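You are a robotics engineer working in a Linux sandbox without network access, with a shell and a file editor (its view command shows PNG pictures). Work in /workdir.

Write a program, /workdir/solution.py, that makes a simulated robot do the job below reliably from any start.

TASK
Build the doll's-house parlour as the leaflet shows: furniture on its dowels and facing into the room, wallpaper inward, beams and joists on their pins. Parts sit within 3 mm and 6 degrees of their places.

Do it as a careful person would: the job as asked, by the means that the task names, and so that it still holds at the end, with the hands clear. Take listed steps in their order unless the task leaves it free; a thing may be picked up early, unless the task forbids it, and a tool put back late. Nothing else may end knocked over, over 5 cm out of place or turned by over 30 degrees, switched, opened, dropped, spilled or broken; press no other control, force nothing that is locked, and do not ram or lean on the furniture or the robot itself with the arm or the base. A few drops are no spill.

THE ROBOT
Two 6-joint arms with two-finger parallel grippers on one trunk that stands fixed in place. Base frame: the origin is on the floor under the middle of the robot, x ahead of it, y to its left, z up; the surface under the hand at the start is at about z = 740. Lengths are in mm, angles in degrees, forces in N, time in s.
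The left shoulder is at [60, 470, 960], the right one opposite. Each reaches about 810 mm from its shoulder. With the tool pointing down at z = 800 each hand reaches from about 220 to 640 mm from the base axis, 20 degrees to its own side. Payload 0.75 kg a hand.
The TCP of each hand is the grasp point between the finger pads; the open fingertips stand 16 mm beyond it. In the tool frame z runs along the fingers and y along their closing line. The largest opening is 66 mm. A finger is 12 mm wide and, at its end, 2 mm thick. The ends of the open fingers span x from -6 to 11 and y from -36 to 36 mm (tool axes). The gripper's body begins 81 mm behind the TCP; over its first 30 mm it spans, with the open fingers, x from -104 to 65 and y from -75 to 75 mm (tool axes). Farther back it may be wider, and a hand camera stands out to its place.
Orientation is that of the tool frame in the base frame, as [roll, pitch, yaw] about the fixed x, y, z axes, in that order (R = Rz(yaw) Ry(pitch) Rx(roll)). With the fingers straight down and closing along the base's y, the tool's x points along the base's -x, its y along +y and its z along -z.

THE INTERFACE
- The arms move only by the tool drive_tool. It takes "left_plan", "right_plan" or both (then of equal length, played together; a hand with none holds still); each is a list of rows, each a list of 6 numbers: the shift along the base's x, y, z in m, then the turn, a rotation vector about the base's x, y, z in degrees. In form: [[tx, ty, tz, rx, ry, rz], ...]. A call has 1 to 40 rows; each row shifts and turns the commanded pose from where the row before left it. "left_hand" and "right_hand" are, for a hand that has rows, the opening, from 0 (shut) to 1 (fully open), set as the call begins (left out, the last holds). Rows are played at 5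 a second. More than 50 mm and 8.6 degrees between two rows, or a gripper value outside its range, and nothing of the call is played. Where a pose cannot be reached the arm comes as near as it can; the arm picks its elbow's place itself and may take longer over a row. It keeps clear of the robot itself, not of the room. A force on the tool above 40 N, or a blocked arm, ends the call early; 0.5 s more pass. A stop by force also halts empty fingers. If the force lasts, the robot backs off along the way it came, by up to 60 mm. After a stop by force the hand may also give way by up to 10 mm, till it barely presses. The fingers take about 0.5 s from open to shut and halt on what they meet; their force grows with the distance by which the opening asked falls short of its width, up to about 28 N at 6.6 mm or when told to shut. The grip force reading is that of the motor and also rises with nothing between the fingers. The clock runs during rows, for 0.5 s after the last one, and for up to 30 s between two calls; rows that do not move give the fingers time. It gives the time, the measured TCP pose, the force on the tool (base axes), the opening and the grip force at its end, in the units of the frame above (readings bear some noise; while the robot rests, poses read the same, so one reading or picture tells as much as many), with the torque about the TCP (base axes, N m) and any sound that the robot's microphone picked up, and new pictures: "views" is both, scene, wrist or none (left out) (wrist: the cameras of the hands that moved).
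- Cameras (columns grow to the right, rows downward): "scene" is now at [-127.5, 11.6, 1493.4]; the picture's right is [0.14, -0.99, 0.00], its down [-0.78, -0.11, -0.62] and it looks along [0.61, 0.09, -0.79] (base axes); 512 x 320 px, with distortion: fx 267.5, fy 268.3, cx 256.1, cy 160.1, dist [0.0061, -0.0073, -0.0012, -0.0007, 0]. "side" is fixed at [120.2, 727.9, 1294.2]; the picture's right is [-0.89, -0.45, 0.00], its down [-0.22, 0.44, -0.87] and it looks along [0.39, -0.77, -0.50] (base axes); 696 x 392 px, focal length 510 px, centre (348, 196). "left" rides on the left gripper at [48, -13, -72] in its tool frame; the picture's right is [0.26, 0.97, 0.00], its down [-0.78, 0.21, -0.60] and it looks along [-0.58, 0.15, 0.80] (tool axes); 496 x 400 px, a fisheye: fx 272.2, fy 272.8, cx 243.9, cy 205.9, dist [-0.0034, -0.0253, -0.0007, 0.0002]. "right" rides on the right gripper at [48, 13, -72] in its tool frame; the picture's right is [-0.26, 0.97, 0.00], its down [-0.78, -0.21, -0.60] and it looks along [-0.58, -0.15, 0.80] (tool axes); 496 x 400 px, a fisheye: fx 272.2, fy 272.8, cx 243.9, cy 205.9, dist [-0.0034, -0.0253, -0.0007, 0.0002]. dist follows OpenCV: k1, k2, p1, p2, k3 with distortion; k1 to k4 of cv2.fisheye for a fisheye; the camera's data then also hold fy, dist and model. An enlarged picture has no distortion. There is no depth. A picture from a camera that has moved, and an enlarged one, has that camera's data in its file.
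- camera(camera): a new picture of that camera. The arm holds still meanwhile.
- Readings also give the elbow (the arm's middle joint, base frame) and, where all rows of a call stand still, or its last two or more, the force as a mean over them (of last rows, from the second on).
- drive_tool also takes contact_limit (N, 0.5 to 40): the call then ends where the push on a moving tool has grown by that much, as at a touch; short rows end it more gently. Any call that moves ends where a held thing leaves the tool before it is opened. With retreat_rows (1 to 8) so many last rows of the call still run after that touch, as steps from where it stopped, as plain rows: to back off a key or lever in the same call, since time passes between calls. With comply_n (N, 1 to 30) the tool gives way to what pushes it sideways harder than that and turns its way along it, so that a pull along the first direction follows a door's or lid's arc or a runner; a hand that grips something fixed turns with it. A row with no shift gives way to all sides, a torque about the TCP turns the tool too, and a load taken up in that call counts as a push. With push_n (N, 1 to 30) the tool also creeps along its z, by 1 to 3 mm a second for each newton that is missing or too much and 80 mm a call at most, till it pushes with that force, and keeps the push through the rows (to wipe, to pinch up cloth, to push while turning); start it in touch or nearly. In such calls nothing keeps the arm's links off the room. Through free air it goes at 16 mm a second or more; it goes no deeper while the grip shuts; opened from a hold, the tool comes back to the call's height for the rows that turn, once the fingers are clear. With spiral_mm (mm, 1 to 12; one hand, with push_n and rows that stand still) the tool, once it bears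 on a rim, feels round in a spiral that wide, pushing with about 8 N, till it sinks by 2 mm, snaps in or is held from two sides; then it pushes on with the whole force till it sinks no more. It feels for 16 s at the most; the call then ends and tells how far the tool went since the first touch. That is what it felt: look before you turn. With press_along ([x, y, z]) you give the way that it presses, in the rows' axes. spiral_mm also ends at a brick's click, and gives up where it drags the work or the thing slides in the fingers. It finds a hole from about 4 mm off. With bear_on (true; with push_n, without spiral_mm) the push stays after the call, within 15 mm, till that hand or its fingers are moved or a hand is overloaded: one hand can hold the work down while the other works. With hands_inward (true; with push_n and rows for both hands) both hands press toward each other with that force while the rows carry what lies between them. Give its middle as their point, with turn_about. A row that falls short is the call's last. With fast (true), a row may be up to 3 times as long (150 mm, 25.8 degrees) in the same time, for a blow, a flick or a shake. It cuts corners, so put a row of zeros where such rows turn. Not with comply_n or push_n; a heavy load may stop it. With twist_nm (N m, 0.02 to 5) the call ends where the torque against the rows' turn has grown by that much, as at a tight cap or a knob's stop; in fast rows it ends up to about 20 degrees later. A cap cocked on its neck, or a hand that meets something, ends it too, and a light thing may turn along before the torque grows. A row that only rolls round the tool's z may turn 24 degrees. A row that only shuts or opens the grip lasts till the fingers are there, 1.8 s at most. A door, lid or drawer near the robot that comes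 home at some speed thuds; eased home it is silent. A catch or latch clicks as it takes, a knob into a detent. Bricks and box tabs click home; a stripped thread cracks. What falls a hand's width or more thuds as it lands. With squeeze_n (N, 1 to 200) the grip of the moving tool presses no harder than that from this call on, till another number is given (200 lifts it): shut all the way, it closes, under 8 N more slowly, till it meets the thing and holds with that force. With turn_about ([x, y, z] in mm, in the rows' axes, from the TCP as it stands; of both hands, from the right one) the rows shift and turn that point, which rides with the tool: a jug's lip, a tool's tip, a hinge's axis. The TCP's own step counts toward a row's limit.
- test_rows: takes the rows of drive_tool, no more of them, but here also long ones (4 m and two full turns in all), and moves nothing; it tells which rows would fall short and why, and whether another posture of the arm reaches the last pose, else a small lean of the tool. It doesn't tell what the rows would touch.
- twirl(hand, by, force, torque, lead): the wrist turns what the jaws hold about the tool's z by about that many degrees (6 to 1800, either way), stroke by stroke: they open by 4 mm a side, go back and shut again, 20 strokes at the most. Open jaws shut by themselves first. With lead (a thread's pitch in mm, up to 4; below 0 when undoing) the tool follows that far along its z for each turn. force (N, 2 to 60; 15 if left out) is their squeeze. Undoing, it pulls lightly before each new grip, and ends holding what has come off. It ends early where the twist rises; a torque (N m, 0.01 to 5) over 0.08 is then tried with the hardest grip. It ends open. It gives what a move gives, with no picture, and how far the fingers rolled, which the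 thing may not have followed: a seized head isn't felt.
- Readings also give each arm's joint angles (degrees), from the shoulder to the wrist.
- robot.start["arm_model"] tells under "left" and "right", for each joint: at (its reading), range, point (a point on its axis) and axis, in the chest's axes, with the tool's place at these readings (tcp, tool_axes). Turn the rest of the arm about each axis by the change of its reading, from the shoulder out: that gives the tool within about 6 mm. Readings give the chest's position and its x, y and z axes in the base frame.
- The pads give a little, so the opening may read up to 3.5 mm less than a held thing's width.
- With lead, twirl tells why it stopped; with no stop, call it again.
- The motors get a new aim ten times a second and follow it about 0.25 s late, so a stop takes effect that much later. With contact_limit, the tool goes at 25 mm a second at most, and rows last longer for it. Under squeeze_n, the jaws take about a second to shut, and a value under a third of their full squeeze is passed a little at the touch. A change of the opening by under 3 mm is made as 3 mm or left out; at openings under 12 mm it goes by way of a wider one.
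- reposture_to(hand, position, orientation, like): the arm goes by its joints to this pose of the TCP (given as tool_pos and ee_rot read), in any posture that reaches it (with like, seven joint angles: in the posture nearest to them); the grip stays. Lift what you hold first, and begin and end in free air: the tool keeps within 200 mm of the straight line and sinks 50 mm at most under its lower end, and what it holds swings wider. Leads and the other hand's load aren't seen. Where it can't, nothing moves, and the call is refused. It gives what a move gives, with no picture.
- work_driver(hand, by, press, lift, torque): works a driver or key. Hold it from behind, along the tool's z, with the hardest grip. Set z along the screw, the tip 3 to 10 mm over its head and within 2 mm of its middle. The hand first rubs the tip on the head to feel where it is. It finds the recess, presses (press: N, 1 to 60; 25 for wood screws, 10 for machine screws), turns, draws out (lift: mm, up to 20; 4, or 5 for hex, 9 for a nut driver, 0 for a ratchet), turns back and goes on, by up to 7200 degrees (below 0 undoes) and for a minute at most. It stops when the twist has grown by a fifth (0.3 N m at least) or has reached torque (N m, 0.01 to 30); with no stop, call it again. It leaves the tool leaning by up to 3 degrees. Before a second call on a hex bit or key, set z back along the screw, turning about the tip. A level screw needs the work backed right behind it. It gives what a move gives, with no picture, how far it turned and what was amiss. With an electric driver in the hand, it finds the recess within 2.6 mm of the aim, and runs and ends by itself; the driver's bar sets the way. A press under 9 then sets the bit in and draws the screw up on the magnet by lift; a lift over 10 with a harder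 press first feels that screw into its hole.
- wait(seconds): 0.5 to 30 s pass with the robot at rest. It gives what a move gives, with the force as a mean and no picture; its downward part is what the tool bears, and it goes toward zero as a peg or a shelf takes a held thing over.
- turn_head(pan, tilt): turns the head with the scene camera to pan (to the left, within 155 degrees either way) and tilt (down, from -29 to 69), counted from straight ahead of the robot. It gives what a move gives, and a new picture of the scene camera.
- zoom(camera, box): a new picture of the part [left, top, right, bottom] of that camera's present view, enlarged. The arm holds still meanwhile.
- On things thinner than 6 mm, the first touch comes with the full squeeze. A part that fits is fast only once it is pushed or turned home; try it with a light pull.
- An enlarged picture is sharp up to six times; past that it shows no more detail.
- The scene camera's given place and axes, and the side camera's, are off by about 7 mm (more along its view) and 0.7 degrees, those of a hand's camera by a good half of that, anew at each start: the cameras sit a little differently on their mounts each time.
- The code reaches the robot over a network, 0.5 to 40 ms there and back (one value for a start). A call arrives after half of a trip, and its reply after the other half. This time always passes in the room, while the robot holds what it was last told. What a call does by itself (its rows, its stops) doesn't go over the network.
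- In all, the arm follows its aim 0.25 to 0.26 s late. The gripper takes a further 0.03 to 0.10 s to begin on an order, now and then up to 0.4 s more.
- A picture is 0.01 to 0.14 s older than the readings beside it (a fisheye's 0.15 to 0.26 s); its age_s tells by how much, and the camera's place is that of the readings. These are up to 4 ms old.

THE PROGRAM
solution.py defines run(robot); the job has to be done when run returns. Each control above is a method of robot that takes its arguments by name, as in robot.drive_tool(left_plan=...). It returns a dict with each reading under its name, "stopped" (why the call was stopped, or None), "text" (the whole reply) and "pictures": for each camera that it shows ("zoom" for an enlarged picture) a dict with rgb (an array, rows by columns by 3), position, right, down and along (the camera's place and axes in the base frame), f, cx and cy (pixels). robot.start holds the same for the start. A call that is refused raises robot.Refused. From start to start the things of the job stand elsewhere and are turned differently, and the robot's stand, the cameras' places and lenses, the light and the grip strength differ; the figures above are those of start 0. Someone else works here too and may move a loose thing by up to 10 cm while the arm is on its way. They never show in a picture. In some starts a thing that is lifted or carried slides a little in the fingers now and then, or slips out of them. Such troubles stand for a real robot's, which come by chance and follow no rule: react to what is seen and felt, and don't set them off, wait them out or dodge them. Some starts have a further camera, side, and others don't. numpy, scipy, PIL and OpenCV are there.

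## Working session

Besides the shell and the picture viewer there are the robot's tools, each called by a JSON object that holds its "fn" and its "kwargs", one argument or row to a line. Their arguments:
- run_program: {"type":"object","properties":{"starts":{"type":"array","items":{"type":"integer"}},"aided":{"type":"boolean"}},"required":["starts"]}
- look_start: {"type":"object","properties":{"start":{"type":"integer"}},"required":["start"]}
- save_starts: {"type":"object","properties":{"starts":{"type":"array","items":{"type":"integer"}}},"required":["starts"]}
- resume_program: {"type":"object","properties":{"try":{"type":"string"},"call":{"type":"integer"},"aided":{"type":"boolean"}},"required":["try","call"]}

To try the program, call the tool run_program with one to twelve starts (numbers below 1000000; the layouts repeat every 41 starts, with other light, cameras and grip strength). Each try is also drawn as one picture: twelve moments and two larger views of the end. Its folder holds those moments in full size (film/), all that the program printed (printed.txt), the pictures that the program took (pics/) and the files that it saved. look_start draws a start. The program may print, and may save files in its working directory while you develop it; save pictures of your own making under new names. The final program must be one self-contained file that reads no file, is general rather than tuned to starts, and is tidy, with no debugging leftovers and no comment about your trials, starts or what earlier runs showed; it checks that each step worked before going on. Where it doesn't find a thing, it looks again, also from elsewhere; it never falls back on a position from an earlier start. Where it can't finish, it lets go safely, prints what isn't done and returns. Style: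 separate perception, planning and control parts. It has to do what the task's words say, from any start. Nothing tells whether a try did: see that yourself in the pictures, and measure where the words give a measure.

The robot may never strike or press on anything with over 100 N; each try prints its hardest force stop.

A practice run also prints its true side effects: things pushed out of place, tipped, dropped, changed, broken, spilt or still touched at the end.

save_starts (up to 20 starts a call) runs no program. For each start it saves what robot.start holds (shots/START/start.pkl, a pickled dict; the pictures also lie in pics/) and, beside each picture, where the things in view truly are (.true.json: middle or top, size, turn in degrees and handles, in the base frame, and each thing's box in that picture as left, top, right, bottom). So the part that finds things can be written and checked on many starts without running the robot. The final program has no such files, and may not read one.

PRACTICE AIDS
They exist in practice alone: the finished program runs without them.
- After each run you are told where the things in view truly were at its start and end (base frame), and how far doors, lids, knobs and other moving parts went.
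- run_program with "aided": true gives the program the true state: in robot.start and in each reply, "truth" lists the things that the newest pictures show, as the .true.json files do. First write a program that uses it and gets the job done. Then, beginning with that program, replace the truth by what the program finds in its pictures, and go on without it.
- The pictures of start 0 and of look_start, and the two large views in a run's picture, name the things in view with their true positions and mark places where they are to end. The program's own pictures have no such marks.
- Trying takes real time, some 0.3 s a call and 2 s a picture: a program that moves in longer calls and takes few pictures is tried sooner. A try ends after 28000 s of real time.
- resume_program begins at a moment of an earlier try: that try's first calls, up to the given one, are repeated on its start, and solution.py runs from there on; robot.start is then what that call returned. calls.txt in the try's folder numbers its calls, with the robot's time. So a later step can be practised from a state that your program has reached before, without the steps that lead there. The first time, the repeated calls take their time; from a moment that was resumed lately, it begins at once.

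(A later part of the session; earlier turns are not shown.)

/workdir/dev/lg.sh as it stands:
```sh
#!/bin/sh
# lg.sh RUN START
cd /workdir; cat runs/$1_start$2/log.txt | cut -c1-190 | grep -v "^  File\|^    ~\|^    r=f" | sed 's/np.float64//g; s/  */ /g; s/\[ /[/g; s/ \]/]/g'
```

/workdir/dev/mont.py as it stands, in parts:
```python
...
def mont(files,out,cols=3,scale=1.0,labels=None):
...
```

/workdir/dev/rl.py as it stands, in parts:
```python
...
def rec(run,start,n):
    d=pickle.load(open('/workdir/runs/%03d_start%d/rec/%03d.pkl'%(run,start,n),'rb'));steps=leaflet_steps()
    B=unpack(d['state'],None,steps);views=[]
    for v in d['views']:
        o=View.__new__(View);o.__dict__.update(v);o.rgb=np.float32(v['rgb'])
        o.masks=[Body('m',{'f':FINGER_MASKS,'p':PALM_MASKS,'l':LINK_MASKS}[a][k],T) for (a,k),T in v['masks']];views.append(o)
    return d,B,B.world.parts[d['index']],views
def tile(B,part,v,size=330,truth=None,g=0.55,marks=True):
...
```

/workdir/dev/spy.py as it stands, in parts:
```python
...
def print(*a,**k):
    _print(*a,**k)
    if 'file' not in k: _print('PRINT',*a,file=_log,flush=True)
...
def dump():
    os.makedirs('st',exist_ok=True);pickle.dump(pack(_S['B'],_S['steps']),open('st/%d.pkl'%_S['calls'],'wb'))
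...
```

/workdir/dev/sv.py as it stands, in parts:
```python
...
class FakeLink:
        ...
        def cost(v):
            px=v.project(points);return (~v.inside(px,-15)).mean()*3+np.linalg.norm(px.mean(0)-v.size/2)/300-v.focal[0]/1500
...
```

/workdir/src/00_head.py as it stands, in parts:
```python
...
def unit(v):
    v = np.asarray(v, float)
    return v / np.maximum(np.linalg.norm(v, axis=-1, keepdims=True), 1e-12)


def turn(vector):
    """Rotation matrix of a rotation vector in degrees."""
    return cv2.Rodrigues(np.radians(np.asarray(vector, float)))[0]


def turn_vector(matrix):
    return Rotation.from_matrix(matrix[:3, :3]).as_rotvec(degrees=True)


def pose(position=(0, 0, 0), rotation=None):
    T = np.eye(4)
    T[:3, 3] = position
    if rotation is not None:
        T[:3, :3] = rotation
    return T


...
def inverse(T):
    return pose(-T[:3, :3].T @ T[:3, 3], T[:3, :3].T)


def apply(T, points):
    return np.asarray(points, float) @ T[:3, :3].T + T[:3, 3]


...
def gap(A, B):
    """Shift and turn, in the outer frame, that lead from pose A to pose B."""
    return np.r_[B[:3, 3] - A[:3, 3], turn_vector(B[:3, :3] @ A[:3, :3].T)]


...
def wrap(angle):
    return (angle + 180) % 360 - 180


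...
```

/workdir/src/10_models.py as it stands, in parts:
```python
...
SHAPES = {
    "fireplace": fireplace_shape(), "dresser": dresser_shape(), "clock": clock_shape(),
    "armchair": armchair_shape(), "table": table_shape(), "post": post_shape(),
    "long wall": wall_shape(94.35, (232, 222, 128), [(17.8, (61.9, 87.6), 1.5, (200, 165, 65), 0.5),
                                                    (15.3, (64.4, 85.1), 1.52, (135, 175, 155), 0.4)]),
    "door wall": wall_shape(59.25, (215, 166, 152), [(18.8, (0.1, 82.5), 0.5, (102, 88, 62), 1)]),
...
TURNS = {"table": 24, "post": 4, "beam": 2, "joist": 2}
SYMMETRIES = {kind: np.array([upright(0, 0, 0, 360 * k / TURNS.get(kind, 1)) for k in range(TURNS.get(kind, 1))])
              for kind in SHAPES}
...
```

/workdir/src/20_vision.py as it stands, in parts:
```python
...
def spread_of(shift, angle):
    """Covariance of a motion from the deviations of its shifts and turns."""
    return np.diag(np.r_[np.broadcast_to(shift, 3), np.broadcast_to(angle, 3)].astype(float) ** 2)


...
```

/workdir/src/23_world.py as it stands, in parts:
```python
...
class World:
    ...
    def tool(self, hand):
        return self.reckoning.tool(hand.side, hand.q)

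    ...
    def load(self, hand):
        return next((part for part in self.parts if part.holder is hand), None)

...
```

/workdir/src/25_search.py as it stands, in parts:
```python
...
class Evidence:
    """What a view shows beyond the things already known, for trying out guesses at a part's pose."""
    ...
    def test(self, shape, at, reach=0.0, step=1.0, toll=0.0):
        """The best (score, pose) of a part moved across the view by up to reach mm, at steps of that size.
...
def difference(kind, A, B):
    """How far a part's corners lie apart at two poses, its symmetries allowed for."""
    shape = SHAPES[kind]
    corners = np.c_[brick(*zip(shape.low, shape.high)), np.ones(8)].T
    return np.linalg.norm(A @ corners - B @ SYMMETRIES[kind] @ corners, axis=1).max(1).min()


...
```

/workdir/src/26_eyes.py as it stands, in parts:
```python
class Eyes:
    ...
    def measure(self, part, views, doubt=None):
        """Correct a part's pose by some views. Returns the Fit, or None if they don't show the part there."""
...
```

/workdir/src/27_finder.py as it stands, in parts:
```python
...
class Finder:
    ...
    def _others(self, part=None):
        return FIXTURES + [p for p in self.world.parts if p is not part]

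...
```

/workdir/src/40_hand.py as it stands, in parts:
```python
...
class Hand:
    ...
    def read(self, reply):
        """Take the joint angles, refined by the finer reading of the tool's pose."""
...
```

```bash
cd /workdir; dev/lg.sh 027 52 | sed -n '/^PART fireplace/,/rec14/p' | grep -v "look\|glide" | cut -c1-170 | head -70; cd dev; python3 rl.py 27 52 8 9 10 11
```

```text
PART fireplace c33 cpu 128 wall 251
 score armchair [-38. -395. 22.] head 0.14
 rec1 armchair 0.14 ERR [0. -0.3 -0.1] tilt 1/0 yaw 123/124
 plan fireplace 12.0 ['r w56 at[0 0 46] tilt31 az5'] PARK [-160. -40. 0.] 3.6s
 travel r err [0.64 -1.68 1.1 -0.01 -0.23 -0.19] q [22. 54. 55. -12. 41. 27.] t 200 c38
 measure#72 fireplace d [-0.13 -0.09 -0.13 -0.02 0.08 -0.46] ('sh 0.88', [265, 101]) [0.52 0.21 0.48 0.21 0.27 0.29] at [145.42 -218.94 -10.04] lean 0.9 yaw 94.6
 locate fireplace free 3.59 2 d [-0.13 -0.09 -0.13 -0.02 0.08 -0.46]
 rec2 fireplace free 3.59 ERR [0. -0. -0.1] tilt 1/0 yaw 95/95
 measure#73 fireplace d [-0.48 0.01 -0.03 0.04 0.64 0.41] ('sh 0.86', [298]) [0.4 0.29 0.33 0.21 0.29 0.29] at [144.94 -218.93 -10.06] lean 0.3 yaw 95.0
 measure#74 fireplace d [-0.09 -0.02 -0.02 0. 0.18 -0.08] ('sh 0.83', [313]) [0.34 0.28 0.24 0.19 0.27 0.28] at [144.85 -218.95 -10.09] lean 0.2 yaw 94.9
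 measure#75 fireplace d [0.17 0.05 -0.02 0.04 -0.27 -0.3] ('sh 0.82', [303]) [0.33 0.26 0.24 0.19 0.27 0.28] at [145.02 -218.91 -10.11] lean 0.4 yaw 94.6
 measure#76 fireplace d [-0.09 -0.1 0.02 -0.11 0.34 -0.1] ('sh 0.80', [297]) [0.32 0.26 0.24 0.19 0.27 0.28] at [144.92 -219.01 -10.09] lean 0.2 yaw 94.5
 open r 0 -> 55.0 grip 22.2 F [0.6 0.8 -1.]
 open r 0 -> 55.0 grip 22.0 F [1.6 0.7 -0.1]
 closed right 56.0 55.0 c45
 measure#77 fireplace d [-0.45 -0.64 -0.03 -0.44 -0.16 0.06] ('sh 0.81', [320, 88]) [0.6 0.24 0.57 0.2 0.25 0.23] at [143.76 -221.53 22.41] lean 0.5 yaw 94.5
 measure#78 fireplace d [3.76 -0.47 3.66 0.18 -8.02 0.08] ('sh 0.82', [318, 90]) [0.59 0.24 0.58 0.2 0.25 0.23] at [144.36 -221.64 21.76] lean 0.5 yaw 94.5
 measure#79 fireplace d [-6.81 -1.24 4.5 -1.06 7.78 0.05] ('sh 0.81', [319, 88]) [0.61 0.24 0.58 0.2 0.25 0.23] at [144.1 -221.61 22.06] lean 0.6 yaw 94.5
 locate fireplace held 3.29 2 d [-0.45 -0.64 -0.03 -0.44 -0.16 0.06]
 rec3 fireplace held 3.29 ERR [-0.4 -0.4 -0.7] tilt 1/1 yaw 94/94
 plan fireplace 9.3 ['r w56 at[0 -3 48] tilt31 az4'] PARK [-160. -40. 0.] 2.3s
 travel r err [1.87 0.61 -0.68 0.13 0.39 0.04] q [40. 53. 56. 28. 84. -117.] t 223 c48
 measure#80 fireplace d [-0.1 0.28 -0.53 0.16 -0.12 -0.04] ('sh 0.74', [319, 121]) [0.17 0.21 0.2 0.16 0.2 0.18] at [-157.92 -38.17 12.93] lean 0.7 yaw -116.0
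 locate fireplace held 4.08 2 d [-0.1 0.28 -0.53 0.16 -0.12 -0.04]
 rec4 fireplace held 4.08 ERR [-0.7 -0.4 -0.2] tilt 1/1 yaw -116/-116
 open r 63.0 -> 63.2 grip 0.0 F [-1.4 0. -0.4]
 measure#81 fireplace d [0.59 -1.64 0.1 0.09 0.47 -0.2] ('sh 0.79', [255, 170]) [0.16 0.2 0.2 0.16 0.19 0.18] at [-159.41 -41.64 0.1] lean 0.5 yaw -115.9
 locate fireplace free 4.60 2 d [0.59 -1.64 0.1 0.09 0.47 -0.2]
 rec5 fireplace free 4.60 ERR [-0.2 0.3 -0.] tilt 0/0 yaw -116/-116
 plan fireplace 4.4 ['r w52 at[0 -2 24] tilt60 az-26'] 0.3s
 score table [-205. -165. 7.] head 0.00
 rec6 table 0.00 ERR [0.3 -0.3 -0.7] tilt 74/75 yaw -35/96
 travel r err [-0.43 0.38 1.2 0.02 0.21 0.12] q [73. 54. 75. -60. 76. 131.] t 244 c58
 measure#82 fireplace d [0. 0.25 -0.51 0.57 0.56 -1.17] ('sh 0.72', [243, 63]) [0.34 0.24 0.21 0.2 0.28 0.35] at [-159.41 -41.39 -0.41] lean 1.2 yaw -117.1
 locate fireplace free 2.97 2 d [0. 0.25 -0.51 0.57 0.56 -1.17]
 rec7 fireplace free 2.97 ERR [0.1 0.3 -0.5] tilt 1/0 yaw -117/-116
 measure#83 fireplace d [-0.75 0.22 0.43 0.27 0.48 -1.26] ('sh 0.48', [220]) [0.63 0.49 0.18 0.19 0.27 0.36] at [-160.16 -41.17 0.02] lean 1.8 yaw -118.3
 measure#84 fireplace d [-0.26 0.23 0.17 0.19 1.3 -1.03] ('sh 0.50', [228]) [0.52 0.43 0.16 0.19 0.28 0.32] at [-160.42 -40.95 0.18] lean 3.0 yaw -119.4
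 open r 0 -> 51.1 grip 21.9 F [0.1 -0.4 0.3]
 open r 0 -> 51.1 grip 22.0 F [1.3 -0.6 1.4]
 closed right 52.0 51.1 c63
 measure#85 fireplace d [-0.47 -0.39 0.27 -0.67 0.08 -0.62] ('sh 0.51', [219, 28]) [0.37 0.29 0.2 0.21 0.29 0.31] at [-164.67 -40.85 30.68] lean 2.6 yaw -119.1
 measure#86 fireplace d [-0.37 0.2 1.55 -0.86 -1.29 1.38] ('sh 0.48', [207, 21]) [0.37 0.3 0.21 0.27 0.45 0.32] at [-156.99 -44.38 29.31] lean 6.8 yaw -117.1
 measure#87 fireplace d [-1.63 0.28 3.29 -4.47 -6.91 -0.69] ('sh 0.52', [224, 28]) [0.38 0.3 0.21 0.21 0.28 0.31] at [-164.44 -40.95 30.61] lean 2.6 yaw -119.3
 locate fireplace held 2.23 2 d [-0.47 -0.39 0.27 -0.67 0.08 -0.62]
 rec8 fireplace held 2.23 ERR [-0.5 -0.1 -0.4] tilt 3/0 yaw -119/-116
 plan fireplace 2.1 ['r w52 at[0 -2 25] tilt59 az-29'] 0.1s
 fit fireplace [52. 0. 18.] c65
 travel r err [-0.11 0.47 -0.31 0.03 0.1 0.] q [50. 64. 50. -72. 43. 99.] t 259 c66
 measure#88 fireplace d [6.65 -1.37 -1.72 0.04 -2.47 -0.32] ('sh 0.48', [226, 7]) [0.74 0.21 0.16 0.15 0.35 0.34] at [58.47 -0.07 37.25] lean 2.8 yaw -90.3
 measure#89 fireplace d [1.9 -1.56 1.13 0.01 -2.44 -0.25] ('sh 0.48', [222, 8]) [0.78 0.21 0.15 0.15 0.36 0.35] at [58.98 -0.16 37.24] lean 2.7 yaw -90.2
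 measure#90 fireplace d [-6.58 0.03 1.91 0.19 3.14 2.77] ('sh 0.64', [227, 5]) [0.78 0.21 0.16 0.15 0.45 0.3] at [57.67 1.5 39.85] lean 14.2 yaw -87.3
 locate fireplace held 1.63 2 d [6.65 -1.37 -1.72 0.04 -2.47 -0.32]
 rec9 fireplace held 1.63 ERR [5.2 -1.1 -0.9] tilt 3/3 yaw -90/-87
 SLIDE fireplace tool axes [-1.04 -1.46 5.76 0.25 -2.48 0.15] down [0.88 -0.01 0.48] c67
 travel r err [-0.08 -0.71 3.23 0.33 -0.35 -0.18] q [50. 63. 51. -68. 43. 96.] t 262 c68
 measure#91 fireplace d [1.6 -1.01 -0.56 -0.54 0.67 -1.03] ('sh 0.49', [215]) [0.79 0.23 0.15 0.16 0.33 0.35] at [53.44 -1.6 39.48] lean 0.3 yaw -91.2
 measure#92 fireplace d [-8.26 1.46 -1.12 0.05 5.78 2.78] ('sh 0.65', [227]) [0.79 0.23 0.16 0.15 0.44 0.3] at [51.12 0.9 42.47] lean 11.6 yaw -87.6
 measure#93 fireplace d [-3.28 1.1 2.78 0.59 4.54 2.03] ('sh 0.39', [179, 2]) [0.7 0.21 0.16 0.16 0.25 0.33] at [40.33 0.41 41.64] lean 21.1 yaw -88.0
 measure#94 fireplace d [0.89 -1.25 3.25 -0.64 -6.95 -1.35] ('sh 0.49', [214]) [0.82 0.23 0.16 0.16 0.33 0.35] at [54.05 -1.76 39.36] lean 0.7 yaw -91.5
 locate fireplace held 1.41 2 d [1.6 -1.01 -0.56 -0.54 0.67 -1.03]
 rec10 fireplace held 1.41 ERR [7.6 -1.5 -2.6] tilt 0/1 yaw -91/-87
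 travel l err [0.27 -3.18 -0.59 -0.09 -0.26 -0.2] q [24. 43. 70. 64. 47. 19.] t 267 c70
 measure#95 fireplace d [0.03 -0.3 0.05 -0.11 0.29 -0.16] ('sh 0.42', [204, 20]) [0.43 0.2 0.14 0.15 0.33 0.34] at [53.17 -2.68 39.31] lean 0.7 yaw -91.4
 measure#96 fireplace d [-5.61 2.42 -2.62 0.3 7.4 4.04] ('sh 0.52', [179, 34]) [0.38 0.19 0.15 0.15 0.39 0.29] at [55.16 0.08 40.66] lean 9.3 yaw -87.5
 locate fireplace held 1.86 3 d [2.01 2.45 1.4 1.09 -9.58 3.7]
 rec11 fireplace held 1.86 ERR [5. -0.4 -1.8] tilt 9/1 yaw -88/-87
 SLIDE fireplace tool axes [1.82 1.19 -1.89 -3.79 -9.54 -1.14] down [0.86 -0.01 0.51] c73
 measure#97 fireplace d [-0.52 0.51 -0.2 0.08 0.08 0.11] ('sh 0.42', [159, 10]) [0.4 0.2 0.16 0.17 0.46 0.34] at [50.77 -0.64 28.86] lean 0.4 yaw -90.0
 locate fireplace held 1.20 3 d [-0.52 0.51 -0.2 0.08 0.08 0.11]
```

View /workdir/v/a.png

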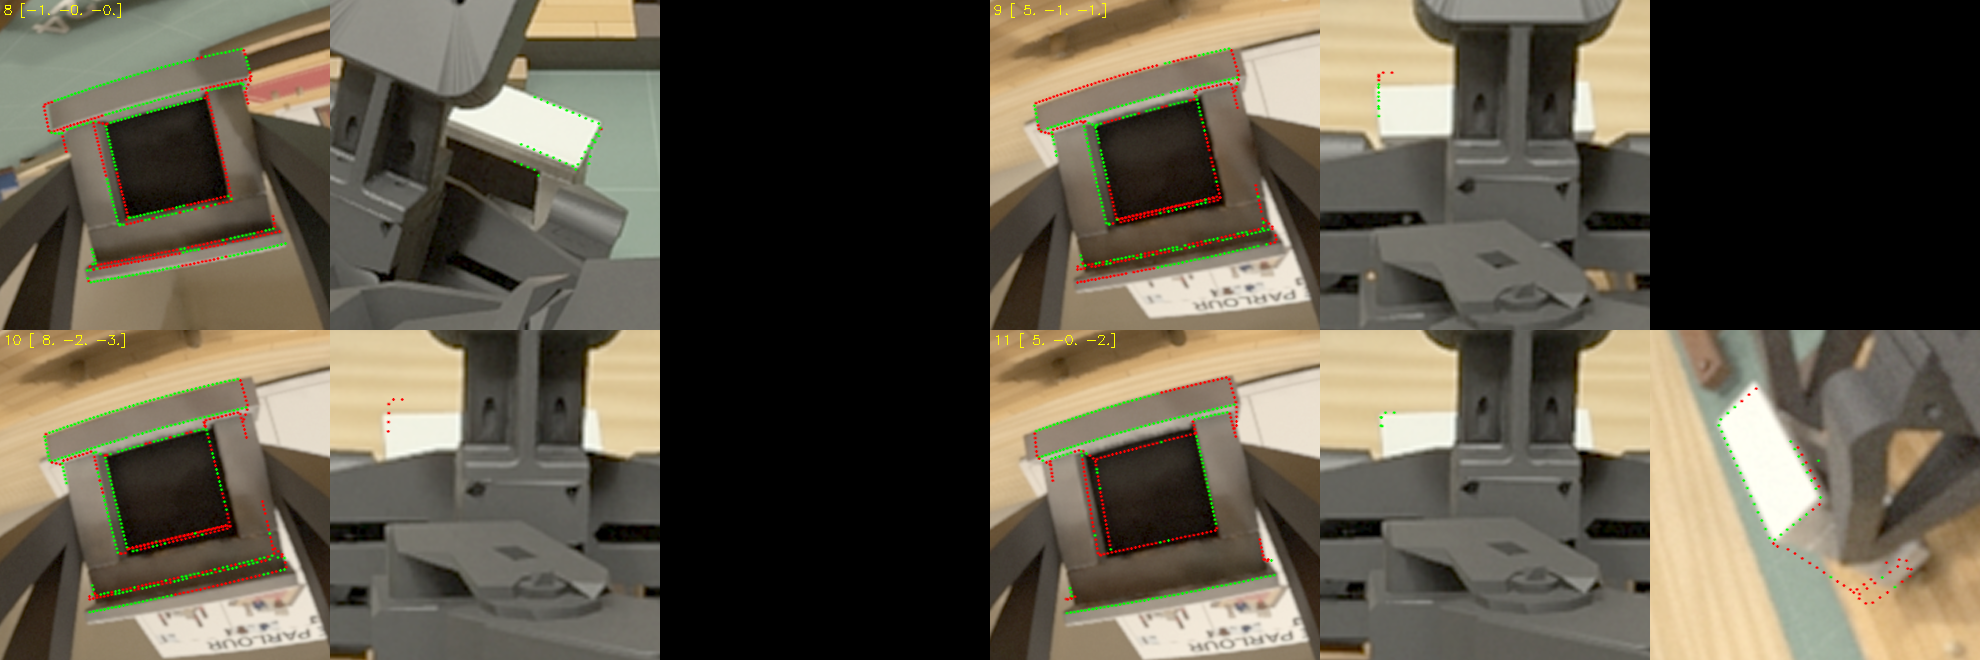

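```bash
cd /workdir/dev; cat > m1.py <<'E'
# contact sheet of close wrist views of one kind, unmarked
from rl import *
kind=sys.argv[1];N=int(sys.argv[2]) if len(sys.argv)>2 else 8
idx='/workdir/dev/recidx.pkl'
def index():
    I=pickle.load(open(idx,'rb')) if os.path.exists(idx) else {}
    for f in sorted(glob.glob('/workdir/runs/*/rec/*.pkl')):
        if f in I: continue
        d=pickle.load(open(f,'rb'));p=d['state']['parts'][d['index']]
        I[f]=dict(kind=p['name'],held=p['holder'],after=d['after'],truth=d['truth'],what=d['what'],score=d['score'],views=[(v['pose'],v['fisheye']) for v in d['views']],run=int(f.split('/')[-3][:3]),start=int(f.split('/')[-3].split('start')[1]),n=int(f[-7:-4]))
    pickle.dump(I,open(idx,'wb'));return I
if __name__=='__main__':
    I=index();C=[]
    for f,e in I.items():
        if e['kind']!=kind or e['what']!='locate': continue
        for k,(P,fe) in enumerate(e['views']):
            eye=apply(inverse(e['after']),P[:3,3])-SHAPES[kind].middle
            if fe and np.linalg.norm(eye)<190: C.append((e,k,unit(eye),np.linalg.norm(eye)))
    ch=[];cost=np.array([c[3] for c in C])/100
    for _ in range(N):
        i=cost.argmin();ch.append(C[i]);cost+=2*np.exp(-np.array([np.linalg.norm(c[2]-C[i][2]) for c in C])/0.4)
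    ims=[];labs=[]
    for e,k,u,dist in ch:
        d,B,p,views=rec(e['run'],e['start'],e['n']);p.pose=d['after'];ims.append(tile(B,p,views[k],490,g=0.5,marks=len(sys.argv)>3));labs.append('%d/%d/%d.%d %s'%(e['run'],e['start'],e['n'],k,(u*dist).round().astype(int)))
    mont(ims,'/workdir/v/a.png',4,1,labs)
E
OMP_NUM_THREADS=1 python3 m1.py fireplace 8
```

```text
(no output)
```

View /workdir/v/a.png

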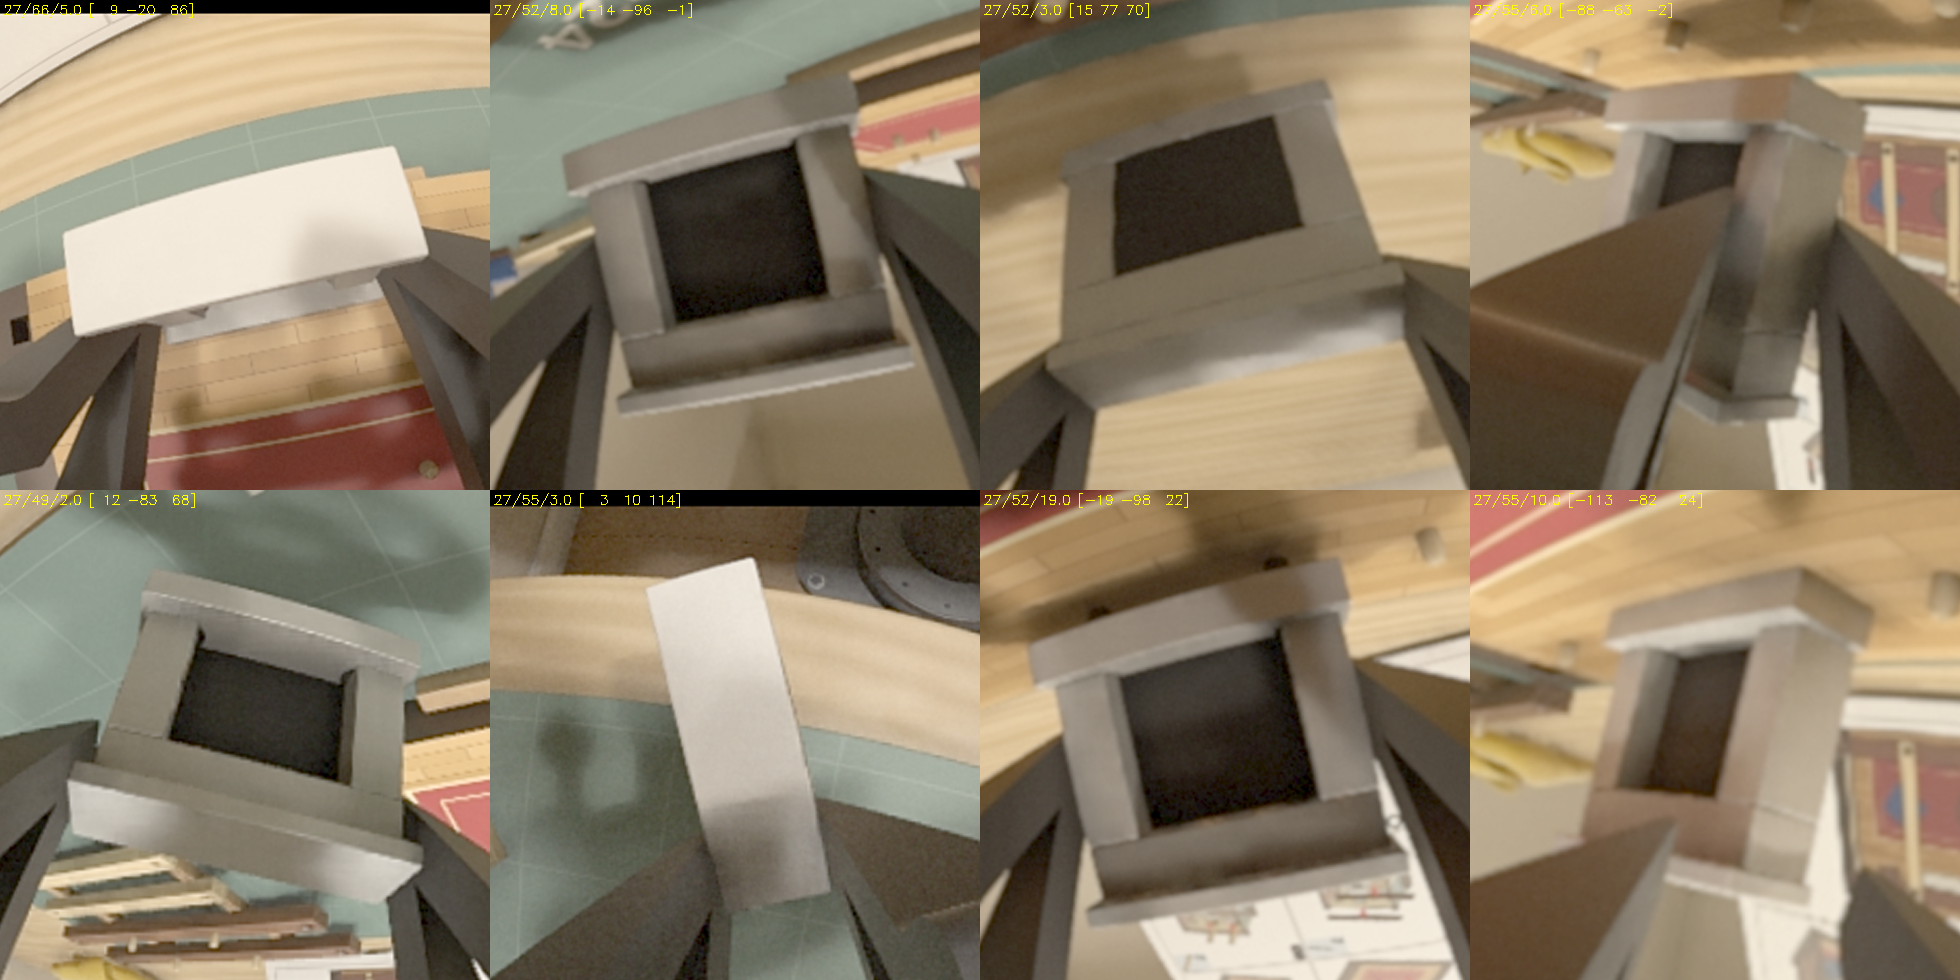

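```bash
cd /workdir/dev; cat > gt.py <<'E'
# pseudo ground truth for the records
from rl import *
from m1 import index
GT='/workdir/dev/gt.pkl'
def yawdiff(kind,a,b):
    p=360/TURNS.get(kind,1);return (a-b+p/2)%p-p/2
def solve(e):
    d,B,p,views=rec(e['run'],e['start'],e['n']);t=d['truth'];sh=p.shape;after=d['after']
    if t is None or t['age']>2 and p.holder: return None
    ev=[Evidence(v,B.finder._others(p)) for v in views];C=[]
    for phi in range(0,360,max(6,int(90/max(t['tilt'],1)))) if t['tilt'] else [0]:
        Rt=turn(t['tilt']*turn(phi*Z)[0])
        if p.name=='table':
            R=Rt;cost=np.degrees(np.arccos(np.clip(R[:,2]@after[:3,2],-1,1)))/8
        else:
            psis=np.arange(0,360,0.5);x=Rt@np.c_[np.cos(np.radians(psis)),np.sin(np.radians(psis)),0*psis].T
            k=np.abs(wrap(np.degrees(np.arctan2(x[1],x[0]))-t['yaw'])).argmin();R=Rt@turn(psis[k]*Z)
            R=min((R@S[:3,:3] for S in SYMMETRIES[p.name]),key=lambda R:np.linalg.norm(turn_vector(R@after[:3,:3].T)))
            g=turn_vector(R@after[:3,:3].T);cost=np.linalg.norm(g)/25
            if p.holder:
                y=B.world.tool(p.holder)[:3,1];cost+=np.linalg.norm(np.cross(g,y))/8
        C.append((cost,pose(t['centre']-R@sh.middle,R)))
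    C=sorted(C,key=lambda c:c[0])[:10]
    C=sorted([(c*0.3-sum(v.test(sh,at,1.5,0.7)[0] for v in ev),at) for c,at in C],key=lambda c:c[0])
    p.pose=C[0][1];f=B.eyes.measure(p,views,spread_of(0.3,0.45+0.02*min(t['tilt'],30)))
    return dict(pose=p.pose,share=f and f.share,moved=gap(C[0][1],p.pose),err=difference(p.name,p.pose,after))
if __name__=='__main__':
    I=index();G=pickle.load(open(GT,'rb')) if os.path.exists(GT) else {}
    for f,e in I.items():
        if e['what']=='locate' and f not in G: G[f]=solve(e)
    pickle.dump(G,open(GT,'wb'))
    for kind in SHAPES:
        g=[(G[f],e) for f,e in I.items() if e['kind']==kind and G.get(f)]
        if g: print(kind,len(g),'share',np.percentile([x['share'] or 0 for x,_ in g],[5,25,50]),'err',np.percentile([x['err'] for x,_ in g],[50,75,90,100]))
E
time OMP_NUM_THREADS=1 python3 gt.py
```

```text
Traceback (most recent call last):
  File "/workdir/dev/gt.py", line 3, in <module>
    from m1 import index
  File "/workdir/dev/m1.py", line 3, in <module>
    kind=sys.argv[1];N=int(sys.argv[2]) if len(sys.argv)>2 else 8
         ~~~~~~~~^^^
IndexError: list index out of range

real	0m0.351s
user	0m0.305s
sys	0m0.036s
```

```bash
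cd /workdir/dev; python3 - <<'E'
s=open('m1.py').read()
l="kind=sys.argv[1];N=int(sys.argv[2]) if len(sys.argv)>2 else 8\n"
s=s.replace(l,'').replace("    I=index();C=[]\n","    "+l+"    I=index();C=[]\n");open('m1.py','w').write(s)
E
time OMP_NUM_THREADS=1 python3 gt.py; OMP_NUM_THREADS=1 python3 m1.py post 12
```

```text
fireplace 50 share [0.39 0.49 0.62] err [ 0.58  8.08  9.53 11.42]
dresser 37 share [0.   0.43 0.55] err [ 0.68  1.99 21.   52.23]
clock 36 share [0.51 0.57 0.59] err [0.74 2.01 3.03 4.46]
armchair 28 share [0.56 0.63 0.66] err [0.55 0.75 1.2  1.54]
table 29 share [0.15 0.51 0.57] err [0.95 2.57 3.29 3.78]
post 144 share [0.38 0.47 0.53] err [ 2.25  5.34 20.28 62.11]
long wall 18 share [0.68 0.7  0.73] err [0.9  1.64 2.66 2.89]
door wall 25 share [0.59 0.61 0.65] err [0.91 1.67 3.28 8.66]
window wall 14 share [0.5  0.6  0.67] err [1.15 1.81 2.9  4.07]
beam 30 share [0.51 0.6  0.68] err [0.57 1.13 1.55 2.87]
joist 52 share [0.44 0.56 0.61] err [1.16 1.92 2.98 4.83]
real	3m48.635s
user	3m47.724s
sys	0m1.296s
```

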